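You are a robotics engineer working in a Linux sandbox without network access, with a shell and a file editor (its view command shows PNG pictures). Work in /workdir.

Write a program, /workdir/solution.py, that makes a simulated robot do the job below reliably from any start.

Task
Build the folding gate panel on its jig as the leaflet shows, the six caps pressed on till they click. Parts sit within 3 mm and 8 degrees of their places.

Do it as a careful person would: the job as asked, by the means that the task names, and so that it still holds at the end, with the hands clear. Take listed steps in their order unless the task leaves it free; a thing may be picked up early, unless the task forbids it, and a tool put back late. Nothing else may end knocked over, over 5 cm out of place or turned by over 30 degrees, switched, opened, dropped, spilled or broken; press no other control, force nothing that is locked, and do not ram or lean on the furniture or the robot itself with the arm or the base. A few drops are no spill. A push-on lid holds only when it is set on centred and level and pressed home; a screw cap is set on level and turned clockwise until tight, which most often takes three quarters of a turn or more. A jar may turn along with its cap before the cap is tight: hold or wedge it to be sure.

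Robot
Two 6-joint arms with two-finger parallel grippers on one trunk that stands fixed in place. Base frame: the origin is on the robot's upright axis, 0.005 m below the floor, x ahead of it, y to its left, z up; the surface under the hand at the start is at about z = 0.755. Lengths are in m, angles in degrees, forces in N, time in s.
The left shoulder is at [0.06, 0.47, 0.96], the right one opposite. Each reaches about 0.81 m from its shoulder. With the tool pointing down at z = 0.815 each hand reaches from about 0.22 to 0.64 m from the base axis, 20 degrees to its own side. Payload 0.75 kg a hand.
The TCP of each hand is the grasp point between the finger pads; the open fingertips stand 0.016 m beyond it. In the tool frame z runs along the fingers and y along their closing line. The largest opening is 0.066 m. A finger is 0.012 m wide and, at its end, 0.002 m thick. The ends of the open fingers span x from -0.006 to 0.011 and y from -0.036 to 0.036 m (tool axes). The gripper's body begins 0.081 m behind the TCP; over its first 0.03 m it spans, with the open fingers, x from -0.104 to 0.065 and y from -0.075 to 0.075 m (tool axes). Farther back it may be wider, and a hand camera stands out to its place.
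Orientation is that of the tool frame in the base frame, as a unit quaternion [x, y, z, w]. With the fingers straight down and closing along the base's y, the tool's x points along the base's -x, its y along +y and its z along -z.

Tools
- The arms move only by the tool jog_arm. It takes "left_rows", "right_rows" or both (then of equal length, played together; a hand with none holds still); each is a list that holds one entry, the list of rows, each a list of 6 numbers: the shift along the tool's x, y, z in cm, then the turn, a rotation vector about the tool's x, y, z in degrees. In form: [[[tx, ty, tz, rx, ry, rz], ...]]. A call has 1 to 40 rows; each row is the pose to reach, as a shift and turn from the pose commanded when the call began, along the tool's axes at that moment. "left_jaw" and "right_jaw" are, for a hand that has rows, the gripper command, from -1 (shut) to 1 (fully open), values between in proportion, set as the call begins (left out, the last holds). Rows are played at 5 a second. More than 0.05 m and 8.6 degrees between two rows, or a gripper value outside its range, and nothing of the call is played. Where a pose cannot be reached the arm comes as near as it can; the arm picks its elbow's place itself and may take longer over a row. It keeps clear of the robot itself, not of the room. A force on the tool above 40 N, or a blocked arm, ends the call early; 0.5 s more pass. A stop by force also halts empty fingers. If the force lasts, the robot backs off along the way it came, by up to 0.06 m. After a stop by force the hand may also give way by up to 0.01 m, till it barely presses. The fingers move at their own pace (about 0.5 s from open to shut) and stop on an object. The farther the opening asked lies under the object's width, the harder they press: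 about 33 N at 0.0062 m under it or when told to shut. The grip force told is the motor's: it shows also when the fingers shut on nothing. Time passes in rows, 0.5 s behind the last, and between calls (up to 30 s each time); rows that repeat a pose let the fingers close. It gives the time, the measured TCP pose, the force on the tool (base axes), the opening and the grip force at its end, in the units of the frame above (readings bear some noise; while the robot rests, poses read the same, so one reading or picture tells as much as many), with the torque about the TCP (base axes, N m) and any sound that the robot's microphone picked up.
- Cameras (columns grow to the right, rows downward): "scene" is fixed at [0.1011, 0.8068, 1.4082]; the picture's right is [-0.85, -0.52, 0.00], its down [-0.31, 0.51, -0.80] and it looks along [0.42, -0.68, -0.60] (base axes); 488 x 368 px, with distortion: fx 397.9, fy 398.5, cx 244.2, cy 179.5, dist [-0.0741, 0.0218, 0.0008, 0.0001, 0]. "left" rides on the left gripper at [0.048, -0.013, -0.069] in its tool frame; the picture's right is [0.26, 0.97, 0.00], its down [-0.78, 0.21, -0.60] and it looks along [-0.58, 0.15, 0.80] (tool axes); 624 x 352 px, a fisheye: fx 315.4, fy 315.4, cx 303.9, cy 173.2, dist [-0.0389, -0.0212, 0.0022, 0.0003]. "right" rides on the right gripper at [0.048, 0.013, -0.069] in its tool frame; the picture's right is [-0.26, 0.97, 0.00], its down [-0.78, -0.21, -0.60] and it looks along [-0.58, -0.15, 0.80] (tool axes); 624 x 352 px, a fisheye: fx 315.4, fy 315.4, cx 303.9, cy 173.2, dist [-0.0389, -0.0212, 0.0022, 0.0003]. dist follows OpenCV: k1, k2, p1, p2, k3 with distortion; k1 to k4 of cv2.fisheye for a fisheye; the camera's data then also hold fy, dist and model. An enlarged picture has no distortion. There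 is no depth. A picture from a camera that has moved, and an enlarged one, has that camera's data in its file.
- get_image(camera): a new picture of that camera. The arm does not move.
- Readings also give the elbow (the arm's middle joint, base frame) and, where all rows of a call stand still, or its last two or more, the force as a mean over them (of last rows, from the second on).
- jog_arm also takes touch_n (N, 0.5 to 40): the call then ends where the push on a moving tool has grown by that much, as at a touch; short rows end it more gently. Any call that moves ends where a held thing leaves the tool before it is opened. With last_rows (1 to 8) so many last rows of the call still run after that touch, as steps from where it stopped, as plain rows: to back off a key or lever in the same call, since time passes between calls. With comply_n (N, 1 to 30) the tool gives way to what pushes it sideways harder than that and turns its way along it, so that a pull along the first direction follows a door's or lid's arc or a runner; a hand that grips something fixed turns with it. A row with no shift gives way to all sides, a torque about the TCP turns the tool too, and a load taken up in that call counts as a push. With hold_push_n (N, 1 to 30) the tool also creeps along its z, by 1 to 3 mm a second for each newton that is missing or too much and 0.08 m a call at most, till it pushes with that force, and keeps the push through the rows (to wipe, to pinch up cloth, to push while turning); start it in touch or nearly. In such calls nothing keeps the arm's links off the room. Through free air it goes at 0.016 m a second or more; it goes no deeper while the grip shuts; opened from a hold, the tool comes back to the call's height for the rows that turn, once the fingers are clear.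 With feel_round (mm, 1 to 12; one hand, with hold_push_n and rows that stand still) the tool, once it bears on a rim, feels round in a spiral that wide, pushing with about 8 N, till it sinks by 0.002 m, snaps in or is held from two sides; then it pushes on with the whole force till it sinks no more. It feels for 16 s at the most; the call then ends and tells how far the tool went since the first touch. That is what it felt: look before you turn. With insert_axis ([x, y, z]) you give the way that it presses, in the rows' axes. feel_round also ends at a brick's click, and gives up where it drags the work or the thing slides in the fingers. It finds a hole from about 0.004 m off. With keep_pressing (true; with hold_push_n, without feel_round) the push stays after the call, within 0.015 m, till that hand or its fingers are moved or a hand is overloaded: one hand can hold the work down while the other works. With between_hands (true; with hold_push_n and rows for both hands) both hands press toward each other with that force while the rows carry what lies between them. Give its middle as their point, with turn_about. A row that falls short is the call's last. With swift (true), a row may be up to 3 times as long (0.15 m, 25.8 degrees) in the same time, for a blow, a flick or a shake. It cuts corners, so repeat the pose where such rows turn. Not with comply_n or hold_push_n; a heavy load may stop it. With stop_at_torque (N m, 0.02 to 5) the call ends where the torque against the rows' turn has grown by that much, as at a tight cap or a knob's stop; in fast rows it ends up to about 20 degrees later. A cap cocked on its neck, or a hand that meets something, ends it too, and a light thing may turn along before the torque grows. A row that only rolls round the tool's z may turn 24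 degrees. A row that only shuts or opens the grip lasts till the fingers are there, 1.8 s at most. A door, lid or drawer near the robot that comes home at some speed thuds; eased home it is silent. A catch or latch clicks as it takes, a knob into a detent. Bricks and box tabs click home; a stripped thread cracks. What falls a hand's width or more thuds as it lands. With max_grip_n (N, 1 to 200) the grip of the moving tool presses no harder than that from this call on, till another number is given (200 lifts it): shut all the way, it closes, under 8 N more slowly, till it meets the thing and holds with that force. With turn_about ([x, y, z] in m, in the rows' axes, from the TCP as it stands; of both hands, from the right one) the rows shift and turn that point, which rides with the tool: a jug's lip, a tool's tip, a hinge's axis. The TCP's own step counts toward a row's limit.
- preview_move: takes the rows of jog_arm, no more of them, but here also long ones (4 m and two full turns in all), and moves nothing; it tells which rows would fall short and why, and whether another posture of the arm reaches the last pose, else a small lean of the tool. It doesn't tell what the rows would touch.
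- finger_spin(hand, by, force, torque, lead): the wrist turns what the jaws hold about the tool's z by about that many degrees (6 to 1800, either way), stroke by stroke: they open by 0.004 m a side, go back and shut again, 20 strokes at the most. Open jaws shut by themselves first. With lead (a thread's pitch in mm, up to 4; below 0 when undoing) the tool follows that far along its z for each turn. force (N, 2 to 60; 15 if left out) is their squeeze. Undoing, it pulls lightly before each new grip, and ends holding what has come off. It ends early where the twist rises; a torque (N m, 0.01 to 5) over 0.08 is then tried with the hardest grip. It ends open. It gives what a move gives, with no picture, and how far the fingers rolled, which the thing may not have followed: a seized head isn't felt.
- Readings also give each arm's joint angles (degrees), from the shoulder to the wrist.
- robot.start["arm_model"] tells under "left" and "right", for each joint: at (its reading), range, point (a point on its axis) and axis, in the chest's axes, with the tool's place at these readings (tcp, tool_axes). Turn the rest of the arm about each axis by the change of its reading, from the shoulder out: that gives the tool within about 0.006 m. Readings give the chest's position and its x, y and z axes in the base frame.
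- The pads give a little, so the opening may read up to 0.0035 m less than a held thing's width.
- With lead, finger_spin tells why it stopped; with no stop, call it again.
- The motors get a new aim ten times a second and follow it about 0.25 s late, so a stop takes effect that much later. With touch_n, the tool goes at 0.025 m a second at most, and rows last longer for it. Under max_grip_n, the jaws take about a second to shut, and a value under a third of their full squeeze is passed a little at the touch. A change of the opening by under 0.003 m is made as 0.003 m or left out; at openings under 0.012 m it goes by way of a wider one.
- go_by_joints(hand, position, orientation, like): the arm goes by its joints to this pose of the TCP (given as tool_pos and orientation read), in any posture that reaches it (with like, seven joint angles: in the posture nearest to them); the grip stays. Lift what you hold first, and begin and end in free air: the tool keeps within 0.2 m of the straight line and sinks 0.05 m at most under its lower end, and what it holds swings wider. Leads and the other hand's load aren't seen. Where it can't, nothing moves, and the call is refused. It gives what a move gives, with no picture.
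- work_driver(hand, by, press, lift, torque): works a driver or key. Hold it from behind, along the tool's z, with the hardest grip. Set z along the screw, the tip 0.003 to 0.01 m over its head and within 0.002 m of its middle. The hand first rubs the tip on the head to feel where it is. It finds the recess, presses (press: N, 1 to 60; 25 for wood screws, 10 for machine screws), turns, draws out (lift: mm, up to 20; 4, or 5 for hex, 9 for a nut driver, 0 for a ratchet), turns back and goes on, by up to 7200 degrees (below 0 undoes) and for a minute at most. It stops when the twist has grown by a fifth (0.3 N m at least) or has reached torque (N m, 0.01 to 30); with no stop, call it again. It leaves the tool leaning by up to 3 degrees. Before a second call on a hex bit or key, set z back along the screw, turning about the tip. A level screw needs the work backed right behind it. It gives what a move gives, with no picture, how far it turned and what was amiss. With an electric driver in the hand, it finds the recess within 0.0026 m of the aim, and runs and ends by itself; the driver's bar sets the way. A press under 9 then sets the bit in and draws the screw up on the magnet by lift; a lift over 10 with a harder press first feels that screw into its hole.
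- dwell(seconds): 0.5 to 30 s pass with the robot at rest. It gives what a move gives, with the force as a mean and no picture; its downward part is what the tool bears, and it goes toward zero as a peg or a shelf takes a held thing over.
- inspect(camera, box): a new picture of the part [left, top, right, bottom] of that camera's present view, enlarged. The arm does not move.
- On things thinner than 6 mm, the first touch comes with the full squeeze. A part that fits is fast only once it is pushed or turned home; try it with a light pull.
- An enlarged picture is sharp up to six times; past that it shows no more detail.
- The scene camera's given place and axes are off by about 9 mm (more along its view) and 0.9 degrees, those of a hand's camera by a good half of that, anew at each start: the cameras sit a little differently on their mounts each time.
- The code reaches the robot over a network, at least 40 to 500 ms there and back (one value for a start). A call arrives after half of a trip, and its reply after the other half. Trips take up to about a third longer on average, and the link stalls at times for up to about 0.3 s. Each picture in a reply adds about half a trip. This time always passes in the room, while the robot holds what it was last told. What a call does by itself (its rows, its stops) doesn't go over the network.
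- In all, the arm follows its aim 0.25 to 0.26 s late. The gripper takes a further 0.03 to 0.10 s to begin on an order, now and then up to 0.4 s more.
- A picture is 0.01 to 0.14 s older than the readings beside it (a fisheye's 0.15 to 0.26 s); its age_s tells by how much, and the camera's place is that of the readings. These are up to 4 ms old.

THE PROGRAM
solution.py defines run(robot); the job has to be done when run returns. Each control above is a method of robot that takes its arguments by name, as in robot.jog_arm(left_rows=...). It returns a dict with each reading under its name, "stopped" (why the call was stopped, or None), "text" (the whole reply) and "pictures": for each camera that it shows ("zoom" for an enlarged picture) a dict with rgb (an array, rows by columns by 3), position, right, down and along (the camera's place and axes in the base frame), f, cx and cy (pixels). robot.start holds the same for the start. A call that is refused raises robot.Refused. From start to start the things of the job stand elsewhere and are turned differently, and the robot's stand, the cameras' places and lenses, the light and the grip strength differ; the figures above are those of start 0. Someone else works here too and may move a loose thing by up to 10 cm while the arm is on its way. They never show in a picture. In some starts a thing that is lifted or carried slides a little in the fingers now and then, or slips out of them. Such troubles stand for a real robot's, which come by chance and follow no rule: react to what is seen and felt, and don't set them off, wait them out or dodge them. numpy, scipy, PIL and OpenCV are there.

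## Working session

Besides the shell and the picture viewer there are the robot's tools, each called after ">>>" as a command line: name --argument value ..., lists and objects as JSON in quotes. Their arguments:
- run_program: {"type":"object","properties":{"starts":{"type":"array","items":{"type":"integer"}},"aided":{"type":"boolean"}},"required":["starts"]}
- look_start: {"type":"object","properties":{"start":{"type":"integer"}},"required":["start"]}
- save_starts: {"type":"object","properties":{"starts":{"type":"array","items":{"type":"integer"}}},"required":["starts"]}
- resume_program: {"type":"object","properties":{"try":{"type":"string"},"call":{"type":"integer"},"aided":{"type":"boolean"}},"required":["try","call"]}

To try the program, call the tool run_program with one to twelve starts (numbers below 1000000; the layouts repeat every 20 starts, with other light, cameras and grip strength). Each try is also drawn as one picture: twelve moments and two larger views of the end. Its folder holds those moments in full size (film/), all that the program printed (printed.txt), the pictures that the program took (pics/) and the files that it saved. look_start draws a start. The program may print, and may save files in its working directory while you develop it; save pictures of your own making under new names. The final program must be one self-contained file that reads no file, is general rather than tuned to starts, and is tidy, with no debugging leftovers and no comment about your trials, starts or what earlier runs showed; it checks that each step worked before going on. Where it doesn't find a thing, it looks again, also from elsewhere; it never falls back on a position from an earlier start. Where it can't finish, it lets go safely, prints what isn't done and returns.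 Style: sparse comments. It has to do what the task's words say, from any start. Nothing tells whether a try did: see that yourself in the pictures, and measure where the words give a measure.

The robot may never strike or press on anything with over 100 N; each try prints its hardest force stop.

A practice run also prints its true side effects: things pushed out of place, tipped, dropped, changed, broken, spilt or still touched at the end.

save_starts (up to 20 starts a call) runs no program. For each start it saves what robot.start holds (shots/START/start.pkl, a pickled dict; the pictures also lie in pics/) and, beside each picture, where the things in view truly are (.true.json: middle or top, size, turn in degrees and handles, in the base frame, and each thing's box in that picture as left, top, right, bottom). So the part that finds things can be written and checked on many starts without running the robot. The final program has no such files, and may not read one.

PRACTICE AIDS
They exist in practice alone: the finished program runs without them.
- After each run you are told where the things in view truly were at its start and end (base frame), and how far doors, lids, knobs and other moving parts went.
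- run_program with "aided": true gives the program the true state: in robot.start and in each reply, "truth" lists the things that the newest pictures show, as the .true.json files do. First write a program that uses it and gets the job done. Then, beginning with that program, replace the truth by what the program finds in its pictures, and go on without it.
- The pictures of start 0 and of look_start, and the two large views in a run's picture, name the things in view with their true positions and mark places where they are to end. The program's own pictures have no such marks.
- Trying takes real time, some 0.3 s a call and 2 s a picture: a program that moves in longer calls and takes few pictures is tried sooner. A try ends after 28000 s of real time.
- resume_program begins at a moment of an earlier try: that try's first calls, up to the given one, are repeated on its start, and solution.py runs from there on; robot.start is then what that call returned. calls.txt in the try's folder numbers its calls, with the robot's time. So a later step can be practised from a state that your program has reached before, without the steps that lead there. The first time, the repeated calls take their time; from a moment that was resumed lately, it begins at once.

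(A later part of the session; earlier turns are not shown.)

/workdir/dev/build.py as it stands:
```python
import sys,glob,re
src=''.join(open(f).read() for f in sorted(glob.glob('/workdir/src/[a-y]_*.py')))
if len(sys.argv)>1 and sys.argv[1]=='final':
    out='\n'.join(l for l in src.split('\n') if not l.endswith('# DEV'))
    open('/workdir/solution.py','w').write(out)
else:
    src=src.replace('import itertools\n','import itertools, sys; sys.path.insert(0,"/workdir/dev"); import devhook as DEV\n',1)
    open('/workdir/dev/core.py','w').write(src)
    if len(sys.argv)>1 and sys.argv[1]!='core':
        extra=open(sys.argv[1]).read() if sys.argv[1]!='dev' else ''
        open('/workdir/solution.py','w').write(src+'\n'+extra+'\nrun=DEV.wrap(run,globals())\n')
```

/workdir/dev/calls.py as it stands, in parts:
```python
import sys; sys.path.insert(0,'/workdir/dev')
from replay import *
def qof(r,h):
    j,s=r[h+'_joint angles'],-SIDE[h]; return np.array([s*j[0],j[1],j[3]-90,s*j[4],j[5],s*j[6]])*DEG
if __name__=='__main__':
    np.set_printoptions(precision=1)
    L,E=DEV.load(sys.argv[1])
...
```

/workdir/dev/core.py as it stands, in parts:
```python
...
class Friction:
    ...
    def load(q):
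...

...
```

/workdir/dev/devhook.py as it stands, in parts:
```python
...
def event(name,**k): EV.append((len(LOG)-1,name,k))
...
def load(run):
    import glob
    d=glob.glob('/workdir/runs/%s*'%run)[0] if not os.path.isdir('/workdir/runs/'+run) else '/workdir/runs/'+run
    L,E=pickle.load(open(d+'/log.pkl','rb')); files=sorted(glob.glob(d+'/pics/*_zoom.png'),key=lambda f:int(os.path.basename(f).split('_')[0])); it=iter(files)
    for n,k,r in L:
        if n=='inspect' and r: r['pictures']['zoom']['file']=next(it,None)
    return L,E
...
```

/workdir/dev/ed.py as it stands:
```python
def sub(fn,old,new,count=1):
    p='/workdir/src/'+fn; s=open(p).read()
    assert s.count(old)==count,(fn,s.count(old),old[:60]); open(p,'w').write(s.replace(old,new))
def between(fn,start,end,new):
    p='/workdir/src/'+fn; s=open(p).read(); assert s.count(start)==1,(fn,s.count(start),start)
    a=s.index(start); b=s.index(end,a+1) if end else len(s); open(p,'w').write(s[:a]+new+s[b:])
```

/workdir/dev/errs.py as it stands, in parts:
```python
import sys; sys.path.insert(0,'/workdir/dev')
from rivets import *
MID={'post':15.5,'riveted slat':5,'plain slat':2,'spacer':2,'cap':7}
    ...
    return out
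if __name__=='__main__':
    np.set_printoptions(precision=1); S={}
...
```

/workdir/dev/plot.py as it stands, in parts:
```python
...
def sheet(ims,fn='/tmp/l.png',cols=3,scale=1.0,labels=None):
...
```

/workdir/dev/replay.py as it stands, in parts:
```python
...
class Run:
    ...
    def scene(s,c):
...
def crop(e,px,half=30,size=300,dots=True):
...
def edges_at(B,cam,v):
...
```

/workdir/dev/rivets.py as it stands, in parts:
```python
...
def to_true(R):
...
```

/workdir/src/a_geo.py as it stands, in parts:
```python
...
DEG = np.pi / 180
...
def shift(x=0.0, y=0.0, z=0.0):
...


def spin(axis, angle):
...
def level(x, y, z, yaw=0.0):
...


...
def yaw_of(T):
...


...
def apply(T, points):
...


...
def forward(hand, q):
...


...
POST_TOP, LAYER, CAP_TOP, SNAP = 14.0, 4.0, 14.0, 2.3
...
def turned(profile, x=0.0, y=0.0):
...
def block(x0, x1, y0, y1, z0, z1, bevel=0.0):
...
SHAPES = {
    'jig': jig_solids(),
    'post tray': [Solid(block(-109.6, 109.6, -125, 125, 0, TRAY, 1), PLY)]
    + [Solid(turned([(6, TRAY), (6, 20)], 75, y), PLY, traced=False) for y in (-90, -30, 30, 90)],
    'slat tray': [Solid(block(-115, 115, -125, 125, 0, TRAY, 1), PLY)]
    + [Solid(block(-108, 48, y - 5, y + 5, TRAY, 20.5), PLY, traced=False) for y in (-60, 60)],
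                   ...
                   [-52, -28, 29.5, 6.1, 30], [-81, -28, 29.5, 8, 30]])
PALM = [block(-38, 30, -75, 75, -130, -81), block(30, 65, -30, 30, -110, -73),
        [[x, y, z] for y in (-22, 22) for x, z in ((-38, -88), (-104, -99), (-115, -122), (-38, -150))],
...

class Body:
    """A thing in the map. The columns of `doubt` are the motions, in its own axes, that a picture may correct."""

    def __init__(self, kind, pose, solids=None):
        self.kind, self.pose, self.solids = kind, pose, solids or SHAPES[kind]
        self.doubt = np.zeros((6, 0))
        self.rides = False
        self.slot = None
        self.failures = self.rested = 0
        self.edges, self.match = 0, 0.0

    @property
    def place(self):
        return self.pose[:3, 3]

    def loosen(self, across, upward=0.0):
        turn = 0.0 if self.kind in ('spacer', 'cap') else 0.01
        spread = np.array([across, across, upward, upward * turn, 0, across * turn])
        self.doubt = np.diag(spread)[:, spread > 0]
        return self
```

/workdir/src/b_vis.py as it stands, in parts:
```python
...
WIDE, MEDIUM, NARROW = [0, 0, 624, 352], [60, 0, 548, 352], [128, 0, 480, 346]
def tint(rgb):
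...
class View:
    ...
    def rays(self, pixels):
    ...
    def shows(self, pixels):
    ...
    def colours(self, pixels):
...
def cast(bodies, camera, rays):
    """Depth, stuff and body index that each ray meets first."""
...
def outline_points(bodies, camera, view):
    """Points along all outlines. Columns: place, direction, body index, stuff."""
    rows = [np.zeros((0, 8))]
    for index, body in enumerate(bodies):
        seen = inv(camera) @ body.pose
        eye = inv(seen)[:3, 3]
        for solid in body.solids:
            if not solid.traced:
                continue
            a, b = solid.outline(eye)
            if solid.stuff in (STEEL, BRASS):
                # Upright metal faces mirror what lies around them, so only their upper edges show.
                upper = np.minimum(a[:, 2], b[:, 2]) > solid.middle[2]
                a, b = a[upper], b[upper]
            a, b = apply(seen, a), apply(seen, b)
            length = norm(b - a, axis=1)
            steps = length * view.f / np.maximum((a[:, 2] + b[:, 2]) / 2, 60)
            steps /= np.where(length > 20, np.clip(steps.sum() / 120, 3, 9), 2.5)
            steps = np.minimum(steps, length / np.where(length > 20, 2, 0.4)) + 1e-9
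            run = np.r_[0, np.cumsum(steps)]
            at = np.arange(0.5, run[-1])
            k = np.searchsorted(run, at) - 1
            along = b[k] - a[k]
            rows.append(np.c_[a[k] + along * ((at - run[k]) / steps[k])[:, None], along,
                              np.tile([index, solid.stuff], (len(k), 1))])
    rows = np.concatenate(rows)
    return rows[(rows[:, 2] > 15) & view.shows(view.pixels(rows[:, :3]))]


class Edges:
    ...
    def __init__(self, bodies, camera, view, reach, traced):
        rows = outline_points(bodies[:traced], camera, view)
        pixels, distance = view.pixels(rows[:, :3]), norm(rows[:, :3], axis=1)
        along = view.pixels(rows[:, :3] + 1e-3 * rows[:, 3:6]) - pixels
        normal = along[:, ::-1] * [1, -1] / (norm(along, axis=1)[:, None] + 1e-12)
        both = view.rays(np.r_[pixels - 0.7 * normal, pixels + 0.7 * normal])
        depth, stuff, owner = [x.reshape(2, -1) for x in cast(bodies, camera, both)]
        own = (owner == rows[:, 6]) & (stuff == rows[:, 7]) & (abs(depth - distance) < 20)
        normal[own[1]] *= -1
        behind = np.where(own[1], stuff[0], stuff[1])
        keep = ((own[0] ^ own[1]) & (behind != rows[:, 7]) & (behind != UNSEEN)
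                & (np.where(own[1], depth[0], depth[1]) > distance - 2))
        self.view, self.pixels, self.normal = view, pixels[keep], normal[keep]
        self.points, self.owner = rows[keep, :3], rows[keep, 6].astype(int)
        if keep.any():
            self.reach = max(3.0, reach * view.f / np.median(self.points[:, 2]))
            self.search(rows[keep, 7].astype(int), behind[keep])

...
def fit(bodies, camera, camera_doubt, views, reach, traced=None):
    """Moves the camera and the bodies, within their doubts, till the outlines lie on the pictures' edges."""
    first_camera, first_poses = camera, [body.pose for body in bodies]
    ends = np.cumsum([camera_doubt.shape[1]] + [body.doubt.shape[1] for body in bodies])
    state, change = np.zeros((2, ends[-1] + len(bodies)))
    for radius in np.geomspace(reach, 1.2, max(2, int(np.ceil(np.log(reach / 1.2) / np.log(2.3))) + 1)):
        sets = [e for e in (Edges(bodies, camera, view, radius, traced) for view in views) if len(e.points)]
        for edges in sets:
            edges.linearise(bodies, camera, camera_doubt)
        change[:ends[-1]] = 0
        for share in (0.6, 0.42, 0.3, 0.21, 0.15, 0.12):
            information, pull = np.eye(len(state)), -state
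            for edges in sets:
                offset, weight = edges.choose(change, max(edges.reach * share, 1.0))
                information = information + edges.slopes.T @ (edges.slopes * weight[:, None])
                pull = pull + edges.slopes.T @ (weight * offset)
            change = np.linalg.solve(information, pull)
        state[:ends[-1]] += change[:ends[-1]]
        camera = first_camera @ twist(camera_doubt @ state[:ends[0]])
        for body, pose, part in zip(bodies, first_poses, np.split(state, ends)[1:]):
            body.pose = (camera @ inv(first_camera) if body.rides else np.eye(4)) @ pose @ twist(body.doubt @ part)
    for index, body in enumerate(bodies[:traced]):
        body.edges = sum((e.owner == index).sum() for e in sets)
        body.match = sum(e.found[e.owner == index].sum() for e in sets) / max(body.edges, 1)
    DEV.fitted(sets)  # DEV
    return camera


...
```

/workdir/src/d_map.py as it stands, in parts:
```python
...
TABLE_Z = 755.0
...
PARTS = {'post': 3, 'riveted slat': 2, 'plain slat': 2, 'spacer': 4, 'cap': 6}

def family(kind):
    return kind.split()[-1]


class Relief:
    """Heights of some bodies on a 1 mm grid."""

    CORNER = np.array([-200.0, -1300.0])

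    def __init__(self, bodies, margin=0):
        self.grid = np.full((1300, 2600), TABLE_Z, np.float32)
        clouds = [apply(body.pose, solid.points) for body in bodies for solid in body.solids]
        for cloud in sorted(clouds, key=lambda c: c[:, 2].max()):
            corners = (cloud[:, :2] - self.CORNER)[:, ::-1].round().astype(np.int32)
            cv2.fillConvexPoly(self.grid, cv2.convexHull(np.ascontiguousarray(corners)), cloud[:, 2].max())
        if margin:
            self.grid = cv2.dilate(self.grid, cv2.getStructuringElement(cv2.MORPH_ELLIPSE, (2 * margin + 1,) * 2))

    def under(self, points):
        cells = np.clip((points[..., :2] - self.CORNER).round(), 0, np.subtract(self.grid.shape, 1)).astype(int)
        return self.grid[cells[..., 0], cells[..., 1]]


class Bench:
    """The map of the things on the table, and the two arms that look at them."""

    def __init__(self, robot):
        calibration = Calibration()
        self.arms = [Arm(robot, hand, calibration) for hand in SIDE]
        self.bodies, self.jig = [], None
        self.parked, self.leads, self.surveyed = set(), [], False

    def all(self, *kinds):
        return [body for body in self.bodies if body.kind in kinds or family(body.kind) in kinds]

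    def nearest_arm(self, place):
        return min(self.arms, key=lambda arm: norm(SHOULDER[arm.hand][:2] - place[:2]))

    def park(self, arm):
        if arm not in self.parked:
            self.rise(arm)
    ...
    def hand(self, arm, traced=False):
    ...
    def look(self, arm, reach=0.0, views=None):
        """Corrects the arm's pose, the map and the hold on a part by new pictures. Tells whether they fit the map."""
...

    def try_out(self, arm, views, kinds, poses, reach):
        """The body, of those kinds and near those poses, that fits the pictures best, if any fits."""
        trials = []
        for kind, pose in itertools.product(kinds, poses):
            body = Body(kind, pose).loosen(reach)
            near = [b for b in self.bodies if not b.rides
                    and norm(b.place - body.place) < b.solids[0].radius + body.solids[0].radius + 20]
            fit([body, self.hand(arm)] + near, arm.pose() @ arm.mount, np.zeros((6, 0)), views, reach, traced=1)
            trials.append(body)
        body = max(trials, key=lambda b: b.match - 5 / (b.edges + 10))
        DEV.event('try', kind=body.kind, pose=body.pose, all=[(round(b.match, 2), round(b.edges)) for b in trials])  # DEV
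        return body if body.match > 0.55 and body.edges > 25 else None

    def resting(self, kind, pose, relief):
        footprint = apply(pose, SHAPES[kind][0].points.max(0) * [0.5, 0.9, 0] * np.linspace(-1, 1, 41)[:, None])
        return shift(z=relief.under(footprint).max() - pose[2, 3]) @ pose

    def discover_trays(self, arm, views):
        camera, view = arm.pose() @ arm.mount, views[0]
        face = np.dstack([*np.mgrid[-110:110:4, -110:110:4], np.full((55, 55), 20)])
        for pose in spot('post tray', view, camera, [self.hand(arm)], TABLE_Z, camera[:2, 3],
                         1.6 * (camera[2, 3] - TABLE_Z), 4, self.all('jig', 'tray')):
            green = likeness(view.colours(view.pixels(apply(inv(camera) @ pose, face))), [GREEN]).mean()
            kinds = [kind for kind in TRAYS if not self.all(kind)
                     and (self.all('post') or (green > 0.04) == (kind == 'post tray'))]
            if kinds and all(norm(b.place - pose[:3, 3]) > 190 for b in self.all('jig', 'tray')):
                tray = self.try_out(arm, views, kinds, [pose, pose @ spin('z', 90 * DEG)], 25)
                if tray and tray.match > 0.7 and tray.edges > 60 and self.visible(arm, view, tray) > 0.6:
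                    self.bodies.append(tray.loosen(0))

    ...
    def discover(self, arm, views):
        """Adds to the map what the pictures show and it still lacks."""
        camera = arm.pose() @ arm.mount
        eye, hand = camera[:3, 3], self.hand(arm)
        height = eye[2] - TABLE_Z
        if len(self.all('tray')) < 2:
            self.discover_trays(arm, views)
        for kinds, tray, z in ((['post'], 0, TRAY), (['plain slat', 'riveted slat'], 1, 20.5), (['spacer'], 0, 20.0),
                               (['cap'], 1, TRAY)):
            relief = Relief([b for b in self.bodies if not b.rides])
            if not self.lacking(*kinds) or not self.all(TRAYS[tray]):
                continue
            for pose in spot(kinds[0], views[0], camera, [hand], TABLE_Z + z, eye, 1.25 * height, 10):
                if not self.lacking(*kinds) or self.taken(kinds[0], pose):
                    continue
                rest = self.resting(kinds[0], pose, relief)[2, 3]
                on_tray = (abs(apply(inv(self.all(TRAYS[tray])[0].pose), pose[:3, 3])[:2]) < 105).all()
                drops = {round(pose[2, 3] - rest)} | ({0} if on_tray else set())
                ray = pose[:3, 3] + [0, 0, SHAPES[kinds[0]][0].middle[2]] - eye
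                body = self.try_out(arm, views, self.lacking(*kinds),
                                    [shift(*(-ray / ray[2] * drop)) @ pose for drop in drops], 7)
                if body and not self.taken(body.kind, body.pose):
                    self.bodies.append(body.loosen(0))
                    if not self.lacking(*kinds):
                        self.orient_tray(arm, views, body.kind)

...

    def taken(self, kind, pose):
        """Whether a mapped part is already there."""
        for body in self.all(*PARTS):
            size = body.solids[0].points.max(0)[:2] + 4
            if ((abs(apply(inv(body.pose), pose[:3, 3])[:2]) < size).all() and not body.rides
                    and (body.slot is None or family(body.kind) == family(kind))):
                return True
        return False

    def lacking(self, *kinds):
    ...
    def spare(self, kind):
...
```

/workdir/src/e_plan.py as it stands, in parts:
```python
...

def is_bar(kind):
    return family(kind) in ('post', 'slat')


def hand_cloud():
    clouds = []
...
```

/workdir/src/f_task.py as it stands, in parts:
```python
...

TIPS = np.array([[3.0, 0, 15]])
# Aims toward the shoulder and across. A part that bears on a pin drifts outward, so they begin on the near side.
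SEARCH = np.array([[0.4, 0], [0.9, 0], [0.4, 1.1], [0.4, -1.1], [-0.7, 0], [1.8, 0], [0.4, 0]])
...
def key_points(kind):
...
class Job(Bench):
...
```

View /tmp/l.png

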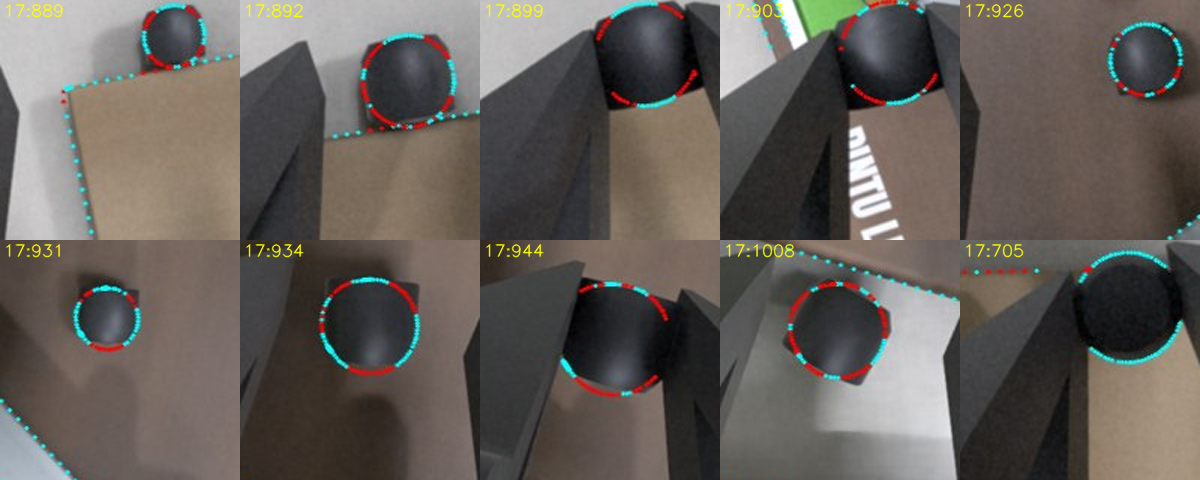

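```bash
cd /workdir && cp -r src /tmp/src_019 && cat > /tmp/e1.py <<'E'
import sys; sys.path.insert(0,'/workdir/dev')
from ed import *
between('a_geo.py','class Body:',None,'''def family(kind):
    return kind.split()[-1]


def is_bar(kind):
    return family(kind) in ('post', 'slat')


ON_ITS_SIDE = shift(z=7.65) @ spin('x', 90 * DEG) @ shift(z=-CAP_TOP / 2)


class Body:
    """A thing in the map. The columns of `doubt` are the motions, in its own axes, that a picture may correct."""

    def __init__(self, kind, pose, solids=None):
        self.kind, self.pose, self.solids = kind, pose, solids or SHAPES[kind]
        self.doubt = np.zeros((6, 0))
        self.rides = False
        self.slot = None
        self.failures = self.rested = 0
        self.edges, self.match, self.detail = 0, 0.0, 0.0

    @property
    def place(self):
        return self.pose[:3, 3]

    @property
    def middle(self):
        return apply(self.pose, self.solids[0].middle)

    @property
    def toppled(self):
        return self.pose[2, 2] < 0.7

    @property
    def quality(self):
        return (self.match + self.detail) / 2

    def loosen(self, across, upward=0.0):
        """Allows for a thing to lie elsewhere on its support."""
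        turn = 0.01 if self.solids[0].radius > 20 else 0.08 * self.toppled
        doubt = np.zeros((6, 5))
        doubt[:3, :3] = self.pose[:3, :3].T * [across, across, upward]
        doubt[3, 3], doubt[3:, 4] = turn * upward, turn * across * self.pose[2, :3]
        self.doubt = doubt[:, doubt.any(0)]
        return self

    def slacken(self, tool, slip):
        """Allows for a held part to have slid, or swung about the fingertips."""
        seen = inv(self.pose) @ tool
        turns = seen[:3, :3] * ([0.004, 0.02, 0.004] if is_bar(self.kind) else [0.002, 0.01, 0.002])
        swings = np.cross(apply(seen, TIPS[0]), turns.T).T
        self.doubt = slip * np.block([[seen[:3, :3] * [0.9, 0.6, 0.6], swings], [0 * turns, turns]])
        return self
''')
sub('a_geo.py','''PALM = [''','''TIPS = np.array([[3.0, 0, 15]])
PALM = [''')
sub('f_task.py','''TIPS = np.array([[3.0, 0, 15]])
''','')
sub('d_map.py','''def family(kind):
    return kind.split()[-1]


''','')
sub('e_plan.py','''def is_bar(kind):
    return family(kind) in ('post', 'slat')


''','')
sub('b_vis.py','''body index, stuff."""
    rows = [np.zeros((0, 8))]''','''body index, stuff, length of the side."""
    rows = [np.zeros((0, 9))]''')
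sub('b_vis.py','''(len(k), 1))])''','''(len(k), 1)), length[k]])''')
sub('b_vis.py','''self.points, self.owner = rows[keep, :3], rows[keep, 6].astype(int)''','''self.points, self.owner, self.short = rows[keep, :3], rows[keep, 6].astype(int), rows[keep, 8] < 20''')
sub('b_vis.py','''        body.edges = sum((e.owner == index).sum() for e in sets)
        body.match = sum(e.found[e.owner == index].sum() for e in sets) / max(body.edges, 1)
''','''        found = [f for e in sets for f in e.found[e.owner == index]]
        short = [f for e in sets for f in e.found[(e.owner == index) & e.short]]
        body.edges, body.match = len(found), sum(found) / max(len(found), 1)
        body.detail = (sum(short) + 1) / (len(short) + 3)
''')
between('d_map.py','    def try_out(','    def resting(','''    def try_out(self, arm, views, trials, reach, instead=None):
        """The one of some trial bodies that can be fitted to the pictures best, if any fits."""
        for body in trials:
            near = [b for b in self.bodies if b is not instead
                    and norm(b.place - body.place) < b.solids[0].radius + body.solids[0].radius + 60]
            fit([body, self.hand(arm)] + near, arm.pose() @ arm.mount, np.zeros((6, 0)), views, reach, traced=1)
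        body = max(trials, key=lambda b: b.quality - 3 / (b.edges + 10))
        DEV.event('try', kind=body.kind, pose=body.pose, all=[(round(b.match, 2), round(b.edges)) for b in trials])  # DEV
        return body.loosen(0) if body.match > 0.55 and body.edges > 25 else None

    def follow(self, arm, part, doubt):
        """Corrects a part's pose by a look; where it fits badly, tries how else it may lie. Tells if it was seen."""
        def unfix(body, scale, upward=0.0):
            return body.slacken(arm.pose(), scale * doubt) if part.rides else body.loosen(scale * doubt, upward)
        views = arm.views(WIDE, NARROW)
        unfix(part, 1)
        good = self.look(arm, 2.5 * doubt, views)
        if min(part.match, part.detail) < (0.55 if is_bar(part.kind) else 0.8):
            trials = [unfix(Body(part.kind, pose), 1) for pose in self.other_poses(arm, part)]
            best = self.try_out(arm, views, trials + [unfix(Body(part.kind, part.pose), 3, 5)], 8, part)
            DEV.say('  retry %.2f %.2f' % (part.match, part.detail), *([best.match, best.detail, trials.index(best) if best in trials else -1, best.middle - part.middle] if best else []))  # DEV
            if best and best.quality > part.quality + 0.08:
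                part.pose, arm.hold = best.pose, inv(arm.pose()) @ best.pose
                unfix(part, 0.5)
                good = self.look(arm, views=views)
        self.sort_slats(arm, views[1])
        return (good or part.rides) and part.match > 0.5

    def other_poses(self, arm, part):
        if is_bar(part.kind):
            return part.pose @ shift(y=np.array([-7.0, 7, -14, 14, -22, 22]))
        if part.rides:
            tips = arm.pose() @ shift(*TIPS[0])
            moves = [shift(-4.0), shift(4.0), shift(z=4.0), spin('y', -25 * DEG), spin('y', 25 * DEG)]
            return tips @ moves @ inv(tips) @ part.pose
        floors = Relief([b for b in self.bodies if b is not part]).under(np.array(turned([(9, 0)], *part.middle[:2])))
        ray, poses = part.middle - apply(arm.pose(), arm.mount[:3, 3]), []
        for floor in np.unique(floors):
            x, y, _ = part.middle + ray / ray[2] * (floor + part.solids[0].middle[2] - part.middle[2])
            poses.append(level(x, y, floor, yaw_of(part.pose)))
            if part.kind == 'cap':
                poses += list(level(x, y, floor, np.arange(0, 360, 30) * DEG) @ ON_ITS_SIDE)
        return poses

    def sort_slats(self, arm, view):
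        """Tells the slats apart by the colour of the brass rivet."""
        camera = arm.pose() @ arm.mount
        patch = np.dstack([*np.mgrid[-4:4.1:0.5, -12:12.1:0.5], np.full((17, 49), 8)])
        for slat in self.spare('slat'):
            pixels = view.pixels(apply(inv(camera) @ slat.pose, patch))
            middle = pixels[::8, 16:33:8].reshape(-1, 2)
            if slat.match > 0.6 and (view.shows(middle) & (cast([self.hand(arm)], camera, view.rays(middle))[2] < 0)).all():
                tints = tint(view.colours(pixels))
                brassy = np.sort(tints[..., 1] * (tints[..., 0] > 0), axis=None)[-24]
                DEV.event('rivet', value=brassy, pose=slat.pose)  # DEV
                slat.kind = 'riveted slat' if brassy > 0.12 else 'plain slat'
                slat.solids = SHAPES[slat.kind]

''')
sub('d_map.py','''                tray = self.try_out(arm, views, kinds, [pose, pose @ spin('z', 90 * DEG)], 25)
''','''                trials = [Body(kind, pose @ spin('z', a)).loosen(25) for kind in kinds for a in (0, 90 * DEG)]
                tray = self.try_out(arm, views, trials, 25)
''')
sub('d_map.py','self.bodies.append(tray.loosen(0))','self.bodies.append(tray)')
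between('d_map.py','                body = self.try_out(arm, views, self.lacking','    def taken(','''                poses = [shift(*(-ray / ray[2] * drop)) @ pose @ shift(y=along) for drop in drops
                         for along in ((0, -12, 12) if is_bar(kinds[0]) else (0,))]
                body = self.try_out(arm, views, [Body(self.lacking(*kinds)[0], p).loosen(7) for p in poses], 7)
                if body and not self.taken(body.kind, body.pose):
                    self.bodies.append(body)
                    if not self.lacking(*kinds) and not self.surveyed:
                        self.orient_tray(arm, views, body.kind)
        self.sort_slats(arm, views[-1])

    def orient_tray(self, arm, views, kind):
        """A tray's outline is much the same every way round, but its bars lie lengthways and off its middle."""
        bars = self.all(family(kind))
        for tray in self.all(family(kind) + ' tray'):
            row = level(*np.mean([b.place[:2] for b in bars], axis=0), TABLE_Z, yaw_of(bars[0].pose))
            trials = [Body(tray.kind, row @ spin('z', angle) @ shift(31.5)).loosen(8) for angle in (0, np.pi)]
            best = self.try_out(arm, views, trials, 8, tray)
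            if best and norm(best.place - tray.place) < 30:
                tray.pose = best.pose

''')
E
python /tmp/e1.py && python dev/build.py && cat > dev/holds.py <<'E'
import os; os.environ['OMP_NUM_THREADS']=os.environ['OPENBLAS_NUM_THREADS']='1'
import sys; sys.path.insert(0,'/workdir/dev')
from errs import *
from calls import qof
class FArm:
    def __init__(s): s.held=None
    def at(s,R,c): k=R.looks[c]; s.tool=k['tool']; s.mount=k['mount']; s.opening=k['opening']; s.hand=k['hand']; s.v=R.views(c); s.q=k['q']; s.white=k['white']; return s
    def pose(s): return s.tool
    def views(s,*b): return s.v
    def camera_doubt(s): return np.diag([.7,.7,.7,.002,.002,.002])
    def found_at(s,cam,t): s.tool=cam@inv(s.mount)
def picks(R):
    cs=sorted(R.looks); cur=None
    for p,c in zip(cs,cs[1:]):
        ride=[i for i,b in enumerate(R.looks[c]['bodies']) if b[2]]
        if ride and cur: cur[2].append(c)
        elif ride:
            k=R.looks[p]; h=k['hand']; g=[i for i in range(p,c) if R.L[i][1].get(h+'_jaw')==-1][0]
            tool=k['tool']@inv(forward(h,k['q']))@forward(h,qof(R.L[g-1][2],h)); b=k['bodies'][ride[0]]; cur=[b[0],inv(tool)@b[1],[c]]
        elif cur: yield cur; cur=None
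    if cur: yield cur
def job_at(R,c):
    B,cam=R.scene(c); j=Job.__new__(Job); j.bodies=[x.loosen(0) for x in B[:-1]]; j.jig=B[0]
    for b in j.bodies:
        if b.kind in PARTS and not b.rides and norm(b.place-j.jig.place)<160: b.slot=1
    return j
def one(run):
    cv2.setNumThreads(0); R=Run(run); M=to_true(R); out=[]; S=[]; DEV.say=lambda *a:S.append(a); rng=np.random.default_rng(1)
    for kind,hold,cs in picks(R):
        if family(kind) not in KINDS: continue
        arm=FArm(); arm.hold=(hold@shift(0,SLIP*rng.choice([-1,1]),0) if is_bar(kind) else shift(SLIP/3*rng.choice([-1,1]))@hold)
        for n,c in enumerate(cs[:4]):
            j=job_at(R,c); arm.at(R,c); part=arm.held=[b for b in j.bodies if b.rides][0]; del S[:]
            T=[t for t in R.L[c][2].get('truth') or [] if t['name'].endswith(family(kind))]; t=min(T,key=lambda t:norm(np.multiply(t['centre'],1000)-apply(M,part.place)),default=None)
            if t and norm(np.multiply(t['centre'],1000)-apply(M,part.place))>25: t=None
            if t and 'slat' in kind: part.kind=t['name']; part.solids=SHAPES[part.kind]
            if t and t['tilt']>45 and kind=='cap': break
            k0=part.kind; ok=int(j.follow(arm,part,[2,1.5,1,1][n]))
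            part.pose=arm.pose()@arm.hold
            err=[0,0,MID[k0]]-apply(inv(M@part.pose),np.multiply(t['centre'],1000)) if t and norm(part.place[:2]-j.jig.place[:2])<170 else np.full(3,np.nan)
            bad=not ok or part.detail<.4 or n>=2 and norm(err[:2])>3
            e=edges_at(j.bodies+[j.hand(arm)],arm.pose()@arm.mount,arm.v[0 if is_bar(kind) else 1]) if bad else None
            out.append((run,c,n,family(kind),ok,part.match,part.detail,err,(inv(hold)@arm.hold)[:3,3],
              [crop(e,e.view.pixels(p),20*e.view.f/p[2],170) for p in sorted(apply(inv(arm.mount)@arm.hold,key_points(kind)*.95+[0,0,8]),key=lambda p:p[1])] if bad else [],any('retry' in str(s[0]) for s in S),t is not None and k0!=part.kind))
    return out
if __name__=='__main__':
    import multiprocessing,glob
    KINDS=sys.argv[2].split(','); SLIP=float(sys.argv[3]) if len(sys.argv)>3 else 0
    O=sum(multiprocessing.Pool(2).map(one,sorted(os.path.basename(d) for d in glob.glob('/workdir/runs/%s*'%sys.argv[1]))),[]); pickle.dump(O,open('/tmp/holds.pkl','wb'))
    np.set_printoptions(precision=2)
    for k in KINDS:
        X=[o for o in O if o[3]==k]; e=np.array([o[7] for o in X if o[2]>=2]); s=np.array([o[8] for o in X if o[2]==2])
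        print(k,len(X),'fail',sum(1-o[4] for o in X),'retry',sum(o[10] for o in X),'wrongkind',sum(o[11] for o in X),'match',np.percentile([o[5] for o in X],[5,50]),'detail',np.percentile([o[6] for o in X],[5,20,50]),'err',np.nanmean(e,0),np.nanstd(e,0),'slip',s.mean(0),s.std(0),['%s:%d'%(o[0][9:],o[1]) for o in X if not o[4] or norm(o[7][:2])>3][:8])
    X=[o for o in O if o[9]]; X=X[::max(1,len(X)//8)][:8]
    if X: sheet([i for o in X for i in o[9]],cols=8,labels=['%s:%d'%(o[0][9:],o[1]) for o in X for i in o[9]])
E
time python dev/holds.py 019 post,slat,spacer,cap 10
```

```text
post 185 fail 0 retry 54 wrongkind 0 match [0.84 0.94] detail [0.61 0.72 0.83] err [ 0.04 -0.01  0.04] [0.48 1.82 0.98] slip [ 0.3   0.17 -0.43] [1.07 2.19 1.31] ['1:42', '1:45', '1:57', '1:83', '10:95', '10:98', '10:104', '3:199']
slat 247 fail 0 retry 64 wrongkind 9 match [0.86 0.94] detail [0.71 0.84 0.91] err [ 0.   -0.14 -0.17] [0.53 0.63 0.47] slip [ 0.37  0.06 -0.26] [0.97 1.7  1.08] ['0:467']
spacer 160 fail 0 retry 26 wrongkind 0 match [0.76 0.95] detail [0.74 0.86 0.92] err [-0.08 -0.06  0.81] [0.66 0.77 1.22] slip [ 0.07 -0.06  0.3 ] [0.76 0.66 1.2 ] ['4:516', '4:519']
cap 148 fail 1 retry 27 wrongkind 0 match [0.72 0.93] detail [0.71 0.81 0.91] err [0.12 0.08 0.92] [0.57 0.71 1.18] slip [ 0.14 -0.01  0.82] [0.64 0.71 0.96] ['12:695']
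real	1m29.800s
user	2m27.522s
sys	0m1.384s
```

View /tmp/l.png

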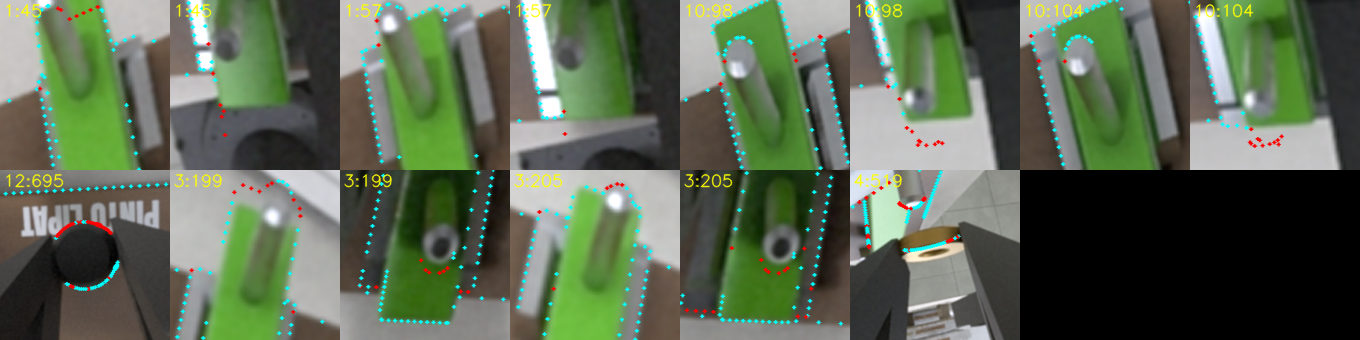

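```bash
cd /workdir && python - <<'E'
import pickle,numpy as np
np.set_printoptions(precision=1,suppress=True)
O=pickle.load(open('/tmp/holds.pkl','rb'))
for o in O:
    if o[3]=='post' and o[2]==2 and abs(o[7][1])>1.5: print(o[0][9:],o[1],'%.2f %.2f'%o[5:7],o[7],o[8])
E
```

```text
1 45 0.93 0.58 [0.1 8.6 1.3] [ 4.5 10.1  1.3]
1 86 0.78 0.65 [ 1.   2.1 -2.4] [ 1.   1.7 -1.4]
10 98 0.93 0.73 [ 1.4 -3.3  2.6] [ 1.9 -5.3 -2. ]
15 52 0.95 0.75 [-0.  -1.8  0. ] [ 0.3 -6.4 -1.8]
17 49 0.86 0.64 [ 0.7 -2.4 -0.2] [-0.6 -0.8  0.6]
17 117 0.89 0.57 [-0.1  2.  -1.6] [-0.6  3.2 -1.5]
2 122 0.87 0.80 [-0.1 -1.9 -1.7] [ 0.1 -0.8 -1.4]
3 163 0.96 0.85 [ 0.  -1.8  0.5] [-1.1 -1.2  0.6]
3 199 0.92 0.67 [0.3 3.2 1.5] [ 0.6  3.2 -1.5]
4 155 0.88 0.85 [0.  1.9 0.6] [ 0.3  1.6 -0.4]
5 52 0.84 0.80 [ 0.2 -1.6  0.8] [ 1.9 -0.8  0.9]
5 118 0.91 0.88 [ 0.1 -2.2  0.5] [ 0.7 -0.4 -0.1]
5 184 0.84 0.72 [-0.3 -2.3  1.1] [ 1.3 -1.3  0.6]
8 100 0.95 0.82 [0.2 2.4 0.1] [-1.2  2.9  0.1]
```

```bash
cd /workdir && cat > /tmp/e2.py <<'E'
import sys; sys.path.insert(0,'/workdir/dev')
from ed import *
sub('b_vis.py','stuff, length of the side."""','stuff, end of the body (0 on long sides)."""')
sub('b_vis.py','''            a, b = apply(seen, a), apply(seen, b)
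            length = norm(b - a, axis=1)
''','''            length = norm(b - a, axis=1)
            end = np.sign(a[:, 1] + b[:, 1]) * (length < 20)
            a, b = apply(seen, a), apply(seen, b)
''')
sub('b_vis.py','length[k]])','end[k]])')
sub('b_vis.py','self.owner, self.short = rows[keep, :3], rows[keep, 6].astype(int), rows[keep, 8] < 20','self.owner, self.end = rows[keep, :3], rows[keep, 6].astype(int), rows[keep, 8]')
between('b_vis.py','        found = [f for e in sets','    DEV.fitted','''        found = [[f for e in sets for f in e.found[(e.owner == index) & (e.end == end)]] for end in (-1, 1, 0)]
        body.edges = sum(map(len, found))
        body.match = sum(map(sum, found)) / max(body.edges, 1)
        body.detail = min((sum(end) + 1.2) / (len(end) + 2) for end in found[:2])
''')
sub('d_map.py','''< (0.55 if is_bar(part.kind) else 0.8)''','''< (0.59 if is_bar(part.kind) else 0.75)''')
sub('d_map.py','''            if slat.match > 0.6 and (view.shows(middle) & (cast([self.hand(arm)], camera, view.rays(middle))[2] < 0)).all():
''','''            shown = view.shows(middle) & (cast([self.hand(arm)], camera, view.rays(middle))[2] < 0)
            if shown.all() and slat.match > 0.6 and not (arm.held or slat.rested):
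''')
E
python /tmp/e2.py && python dev/build.py && python dev/holds.py 019 post,slat,cap 10
```

```text
post 185 fail 0 retry 77 wrongkind 0 match [0.85 0.94] detail [0.49 0.65 0.78] err [ 0.01 -0.05  0.08] [0.46 1.51 0.71] slip [ 0.28  0.16 -0.4 ] [1.13 1.81 1.46] ['1:42', '1:45', '1:57', '3:199', '3:205']
slat 247 fail 0 retry 71 wrongkind 0 match [0.86 0.94] detail [0.64 0.79 0.87] err [ 0.01 -0.13 -0.17] [0.53 0.63 0.46] slip [ 0.37  0.06 -0.27] [0.97 1.69 1.11] []
cap 148 fail 1 retry 38 wrongkind 0 match [0.74 0.93] detail [0.61 0.74 0.87] err [0.1  0.09 0.97] [0.57 0.72 1.15] slip [ 0.12 -0.06  0.73] [0.63 0.99 1.19] ['12:695']
```

View /tmp/l.png

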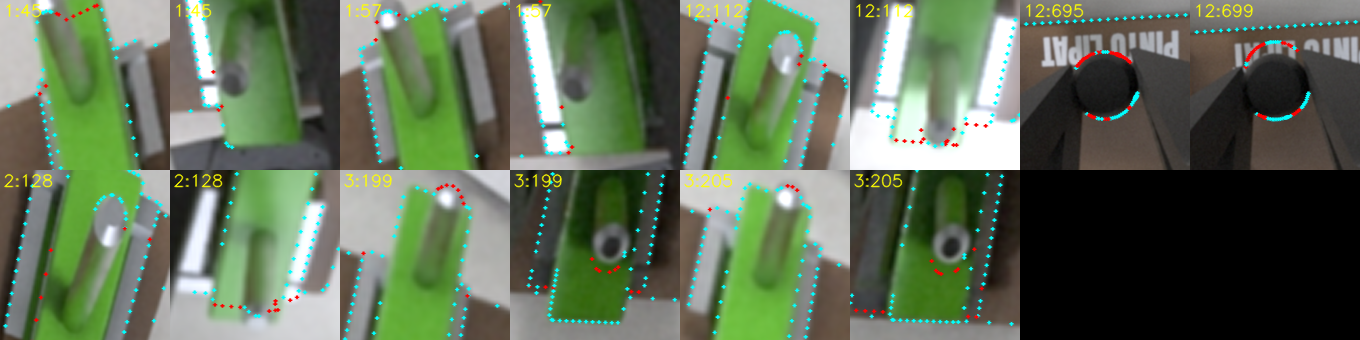

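```bash
cd /workdir && cat > /tmp/t.py <<'E'
import sys; sys.path.insert(0,'/workdir/dev')
from holds import *
R=Run('019_start12'); ims=[];lab=[]
for kind,hold,cs in picks(R):
    if 695 not in cs: continue
    arm=FArm(); arm.hold=hold
    for n,c in enumerate(cs[:4]):
        j=job_at(R,c); arm.at(R,c); part=arm.held=[b for b in j.bodies if b.rides][0]
        for step in (0,1):
            if step: j.follow(arm,part,[2,1.5,1,1][n]); print(c,part.match,part.detail,(inv(hold)@arm.hold)[:3,3],arm.opening)
            part.pose=arm.pose()@arm.hold
            e=edges_at(j.bodies+[j.hand(arm)],arm.pose()@arm.mount,arm.v[1]); p=apply(inv(arm.mount)@arm.hold,[0,0,8]); ims.append(crop(e,e.view.pixels(p),70,200)); lab.append(str(c))
sheet(ims,cols=8,labels=lab)
E
python /tmp/t.py | grep -v look
```

```text
691 1.0 0.9876923076923078 [ 0.59 -0.19  0.89] 14.4
[-1 0s]   retry 0.47 0.10
695 0.46774193548387094 0.096875 [ 0.59 -0.19  0.89] 14.4
[-1 0s]   retry 0.56 0.24
699 0.5634920634920635 0.2375 [ 0.59 -0.19  0.89] 14.4
```

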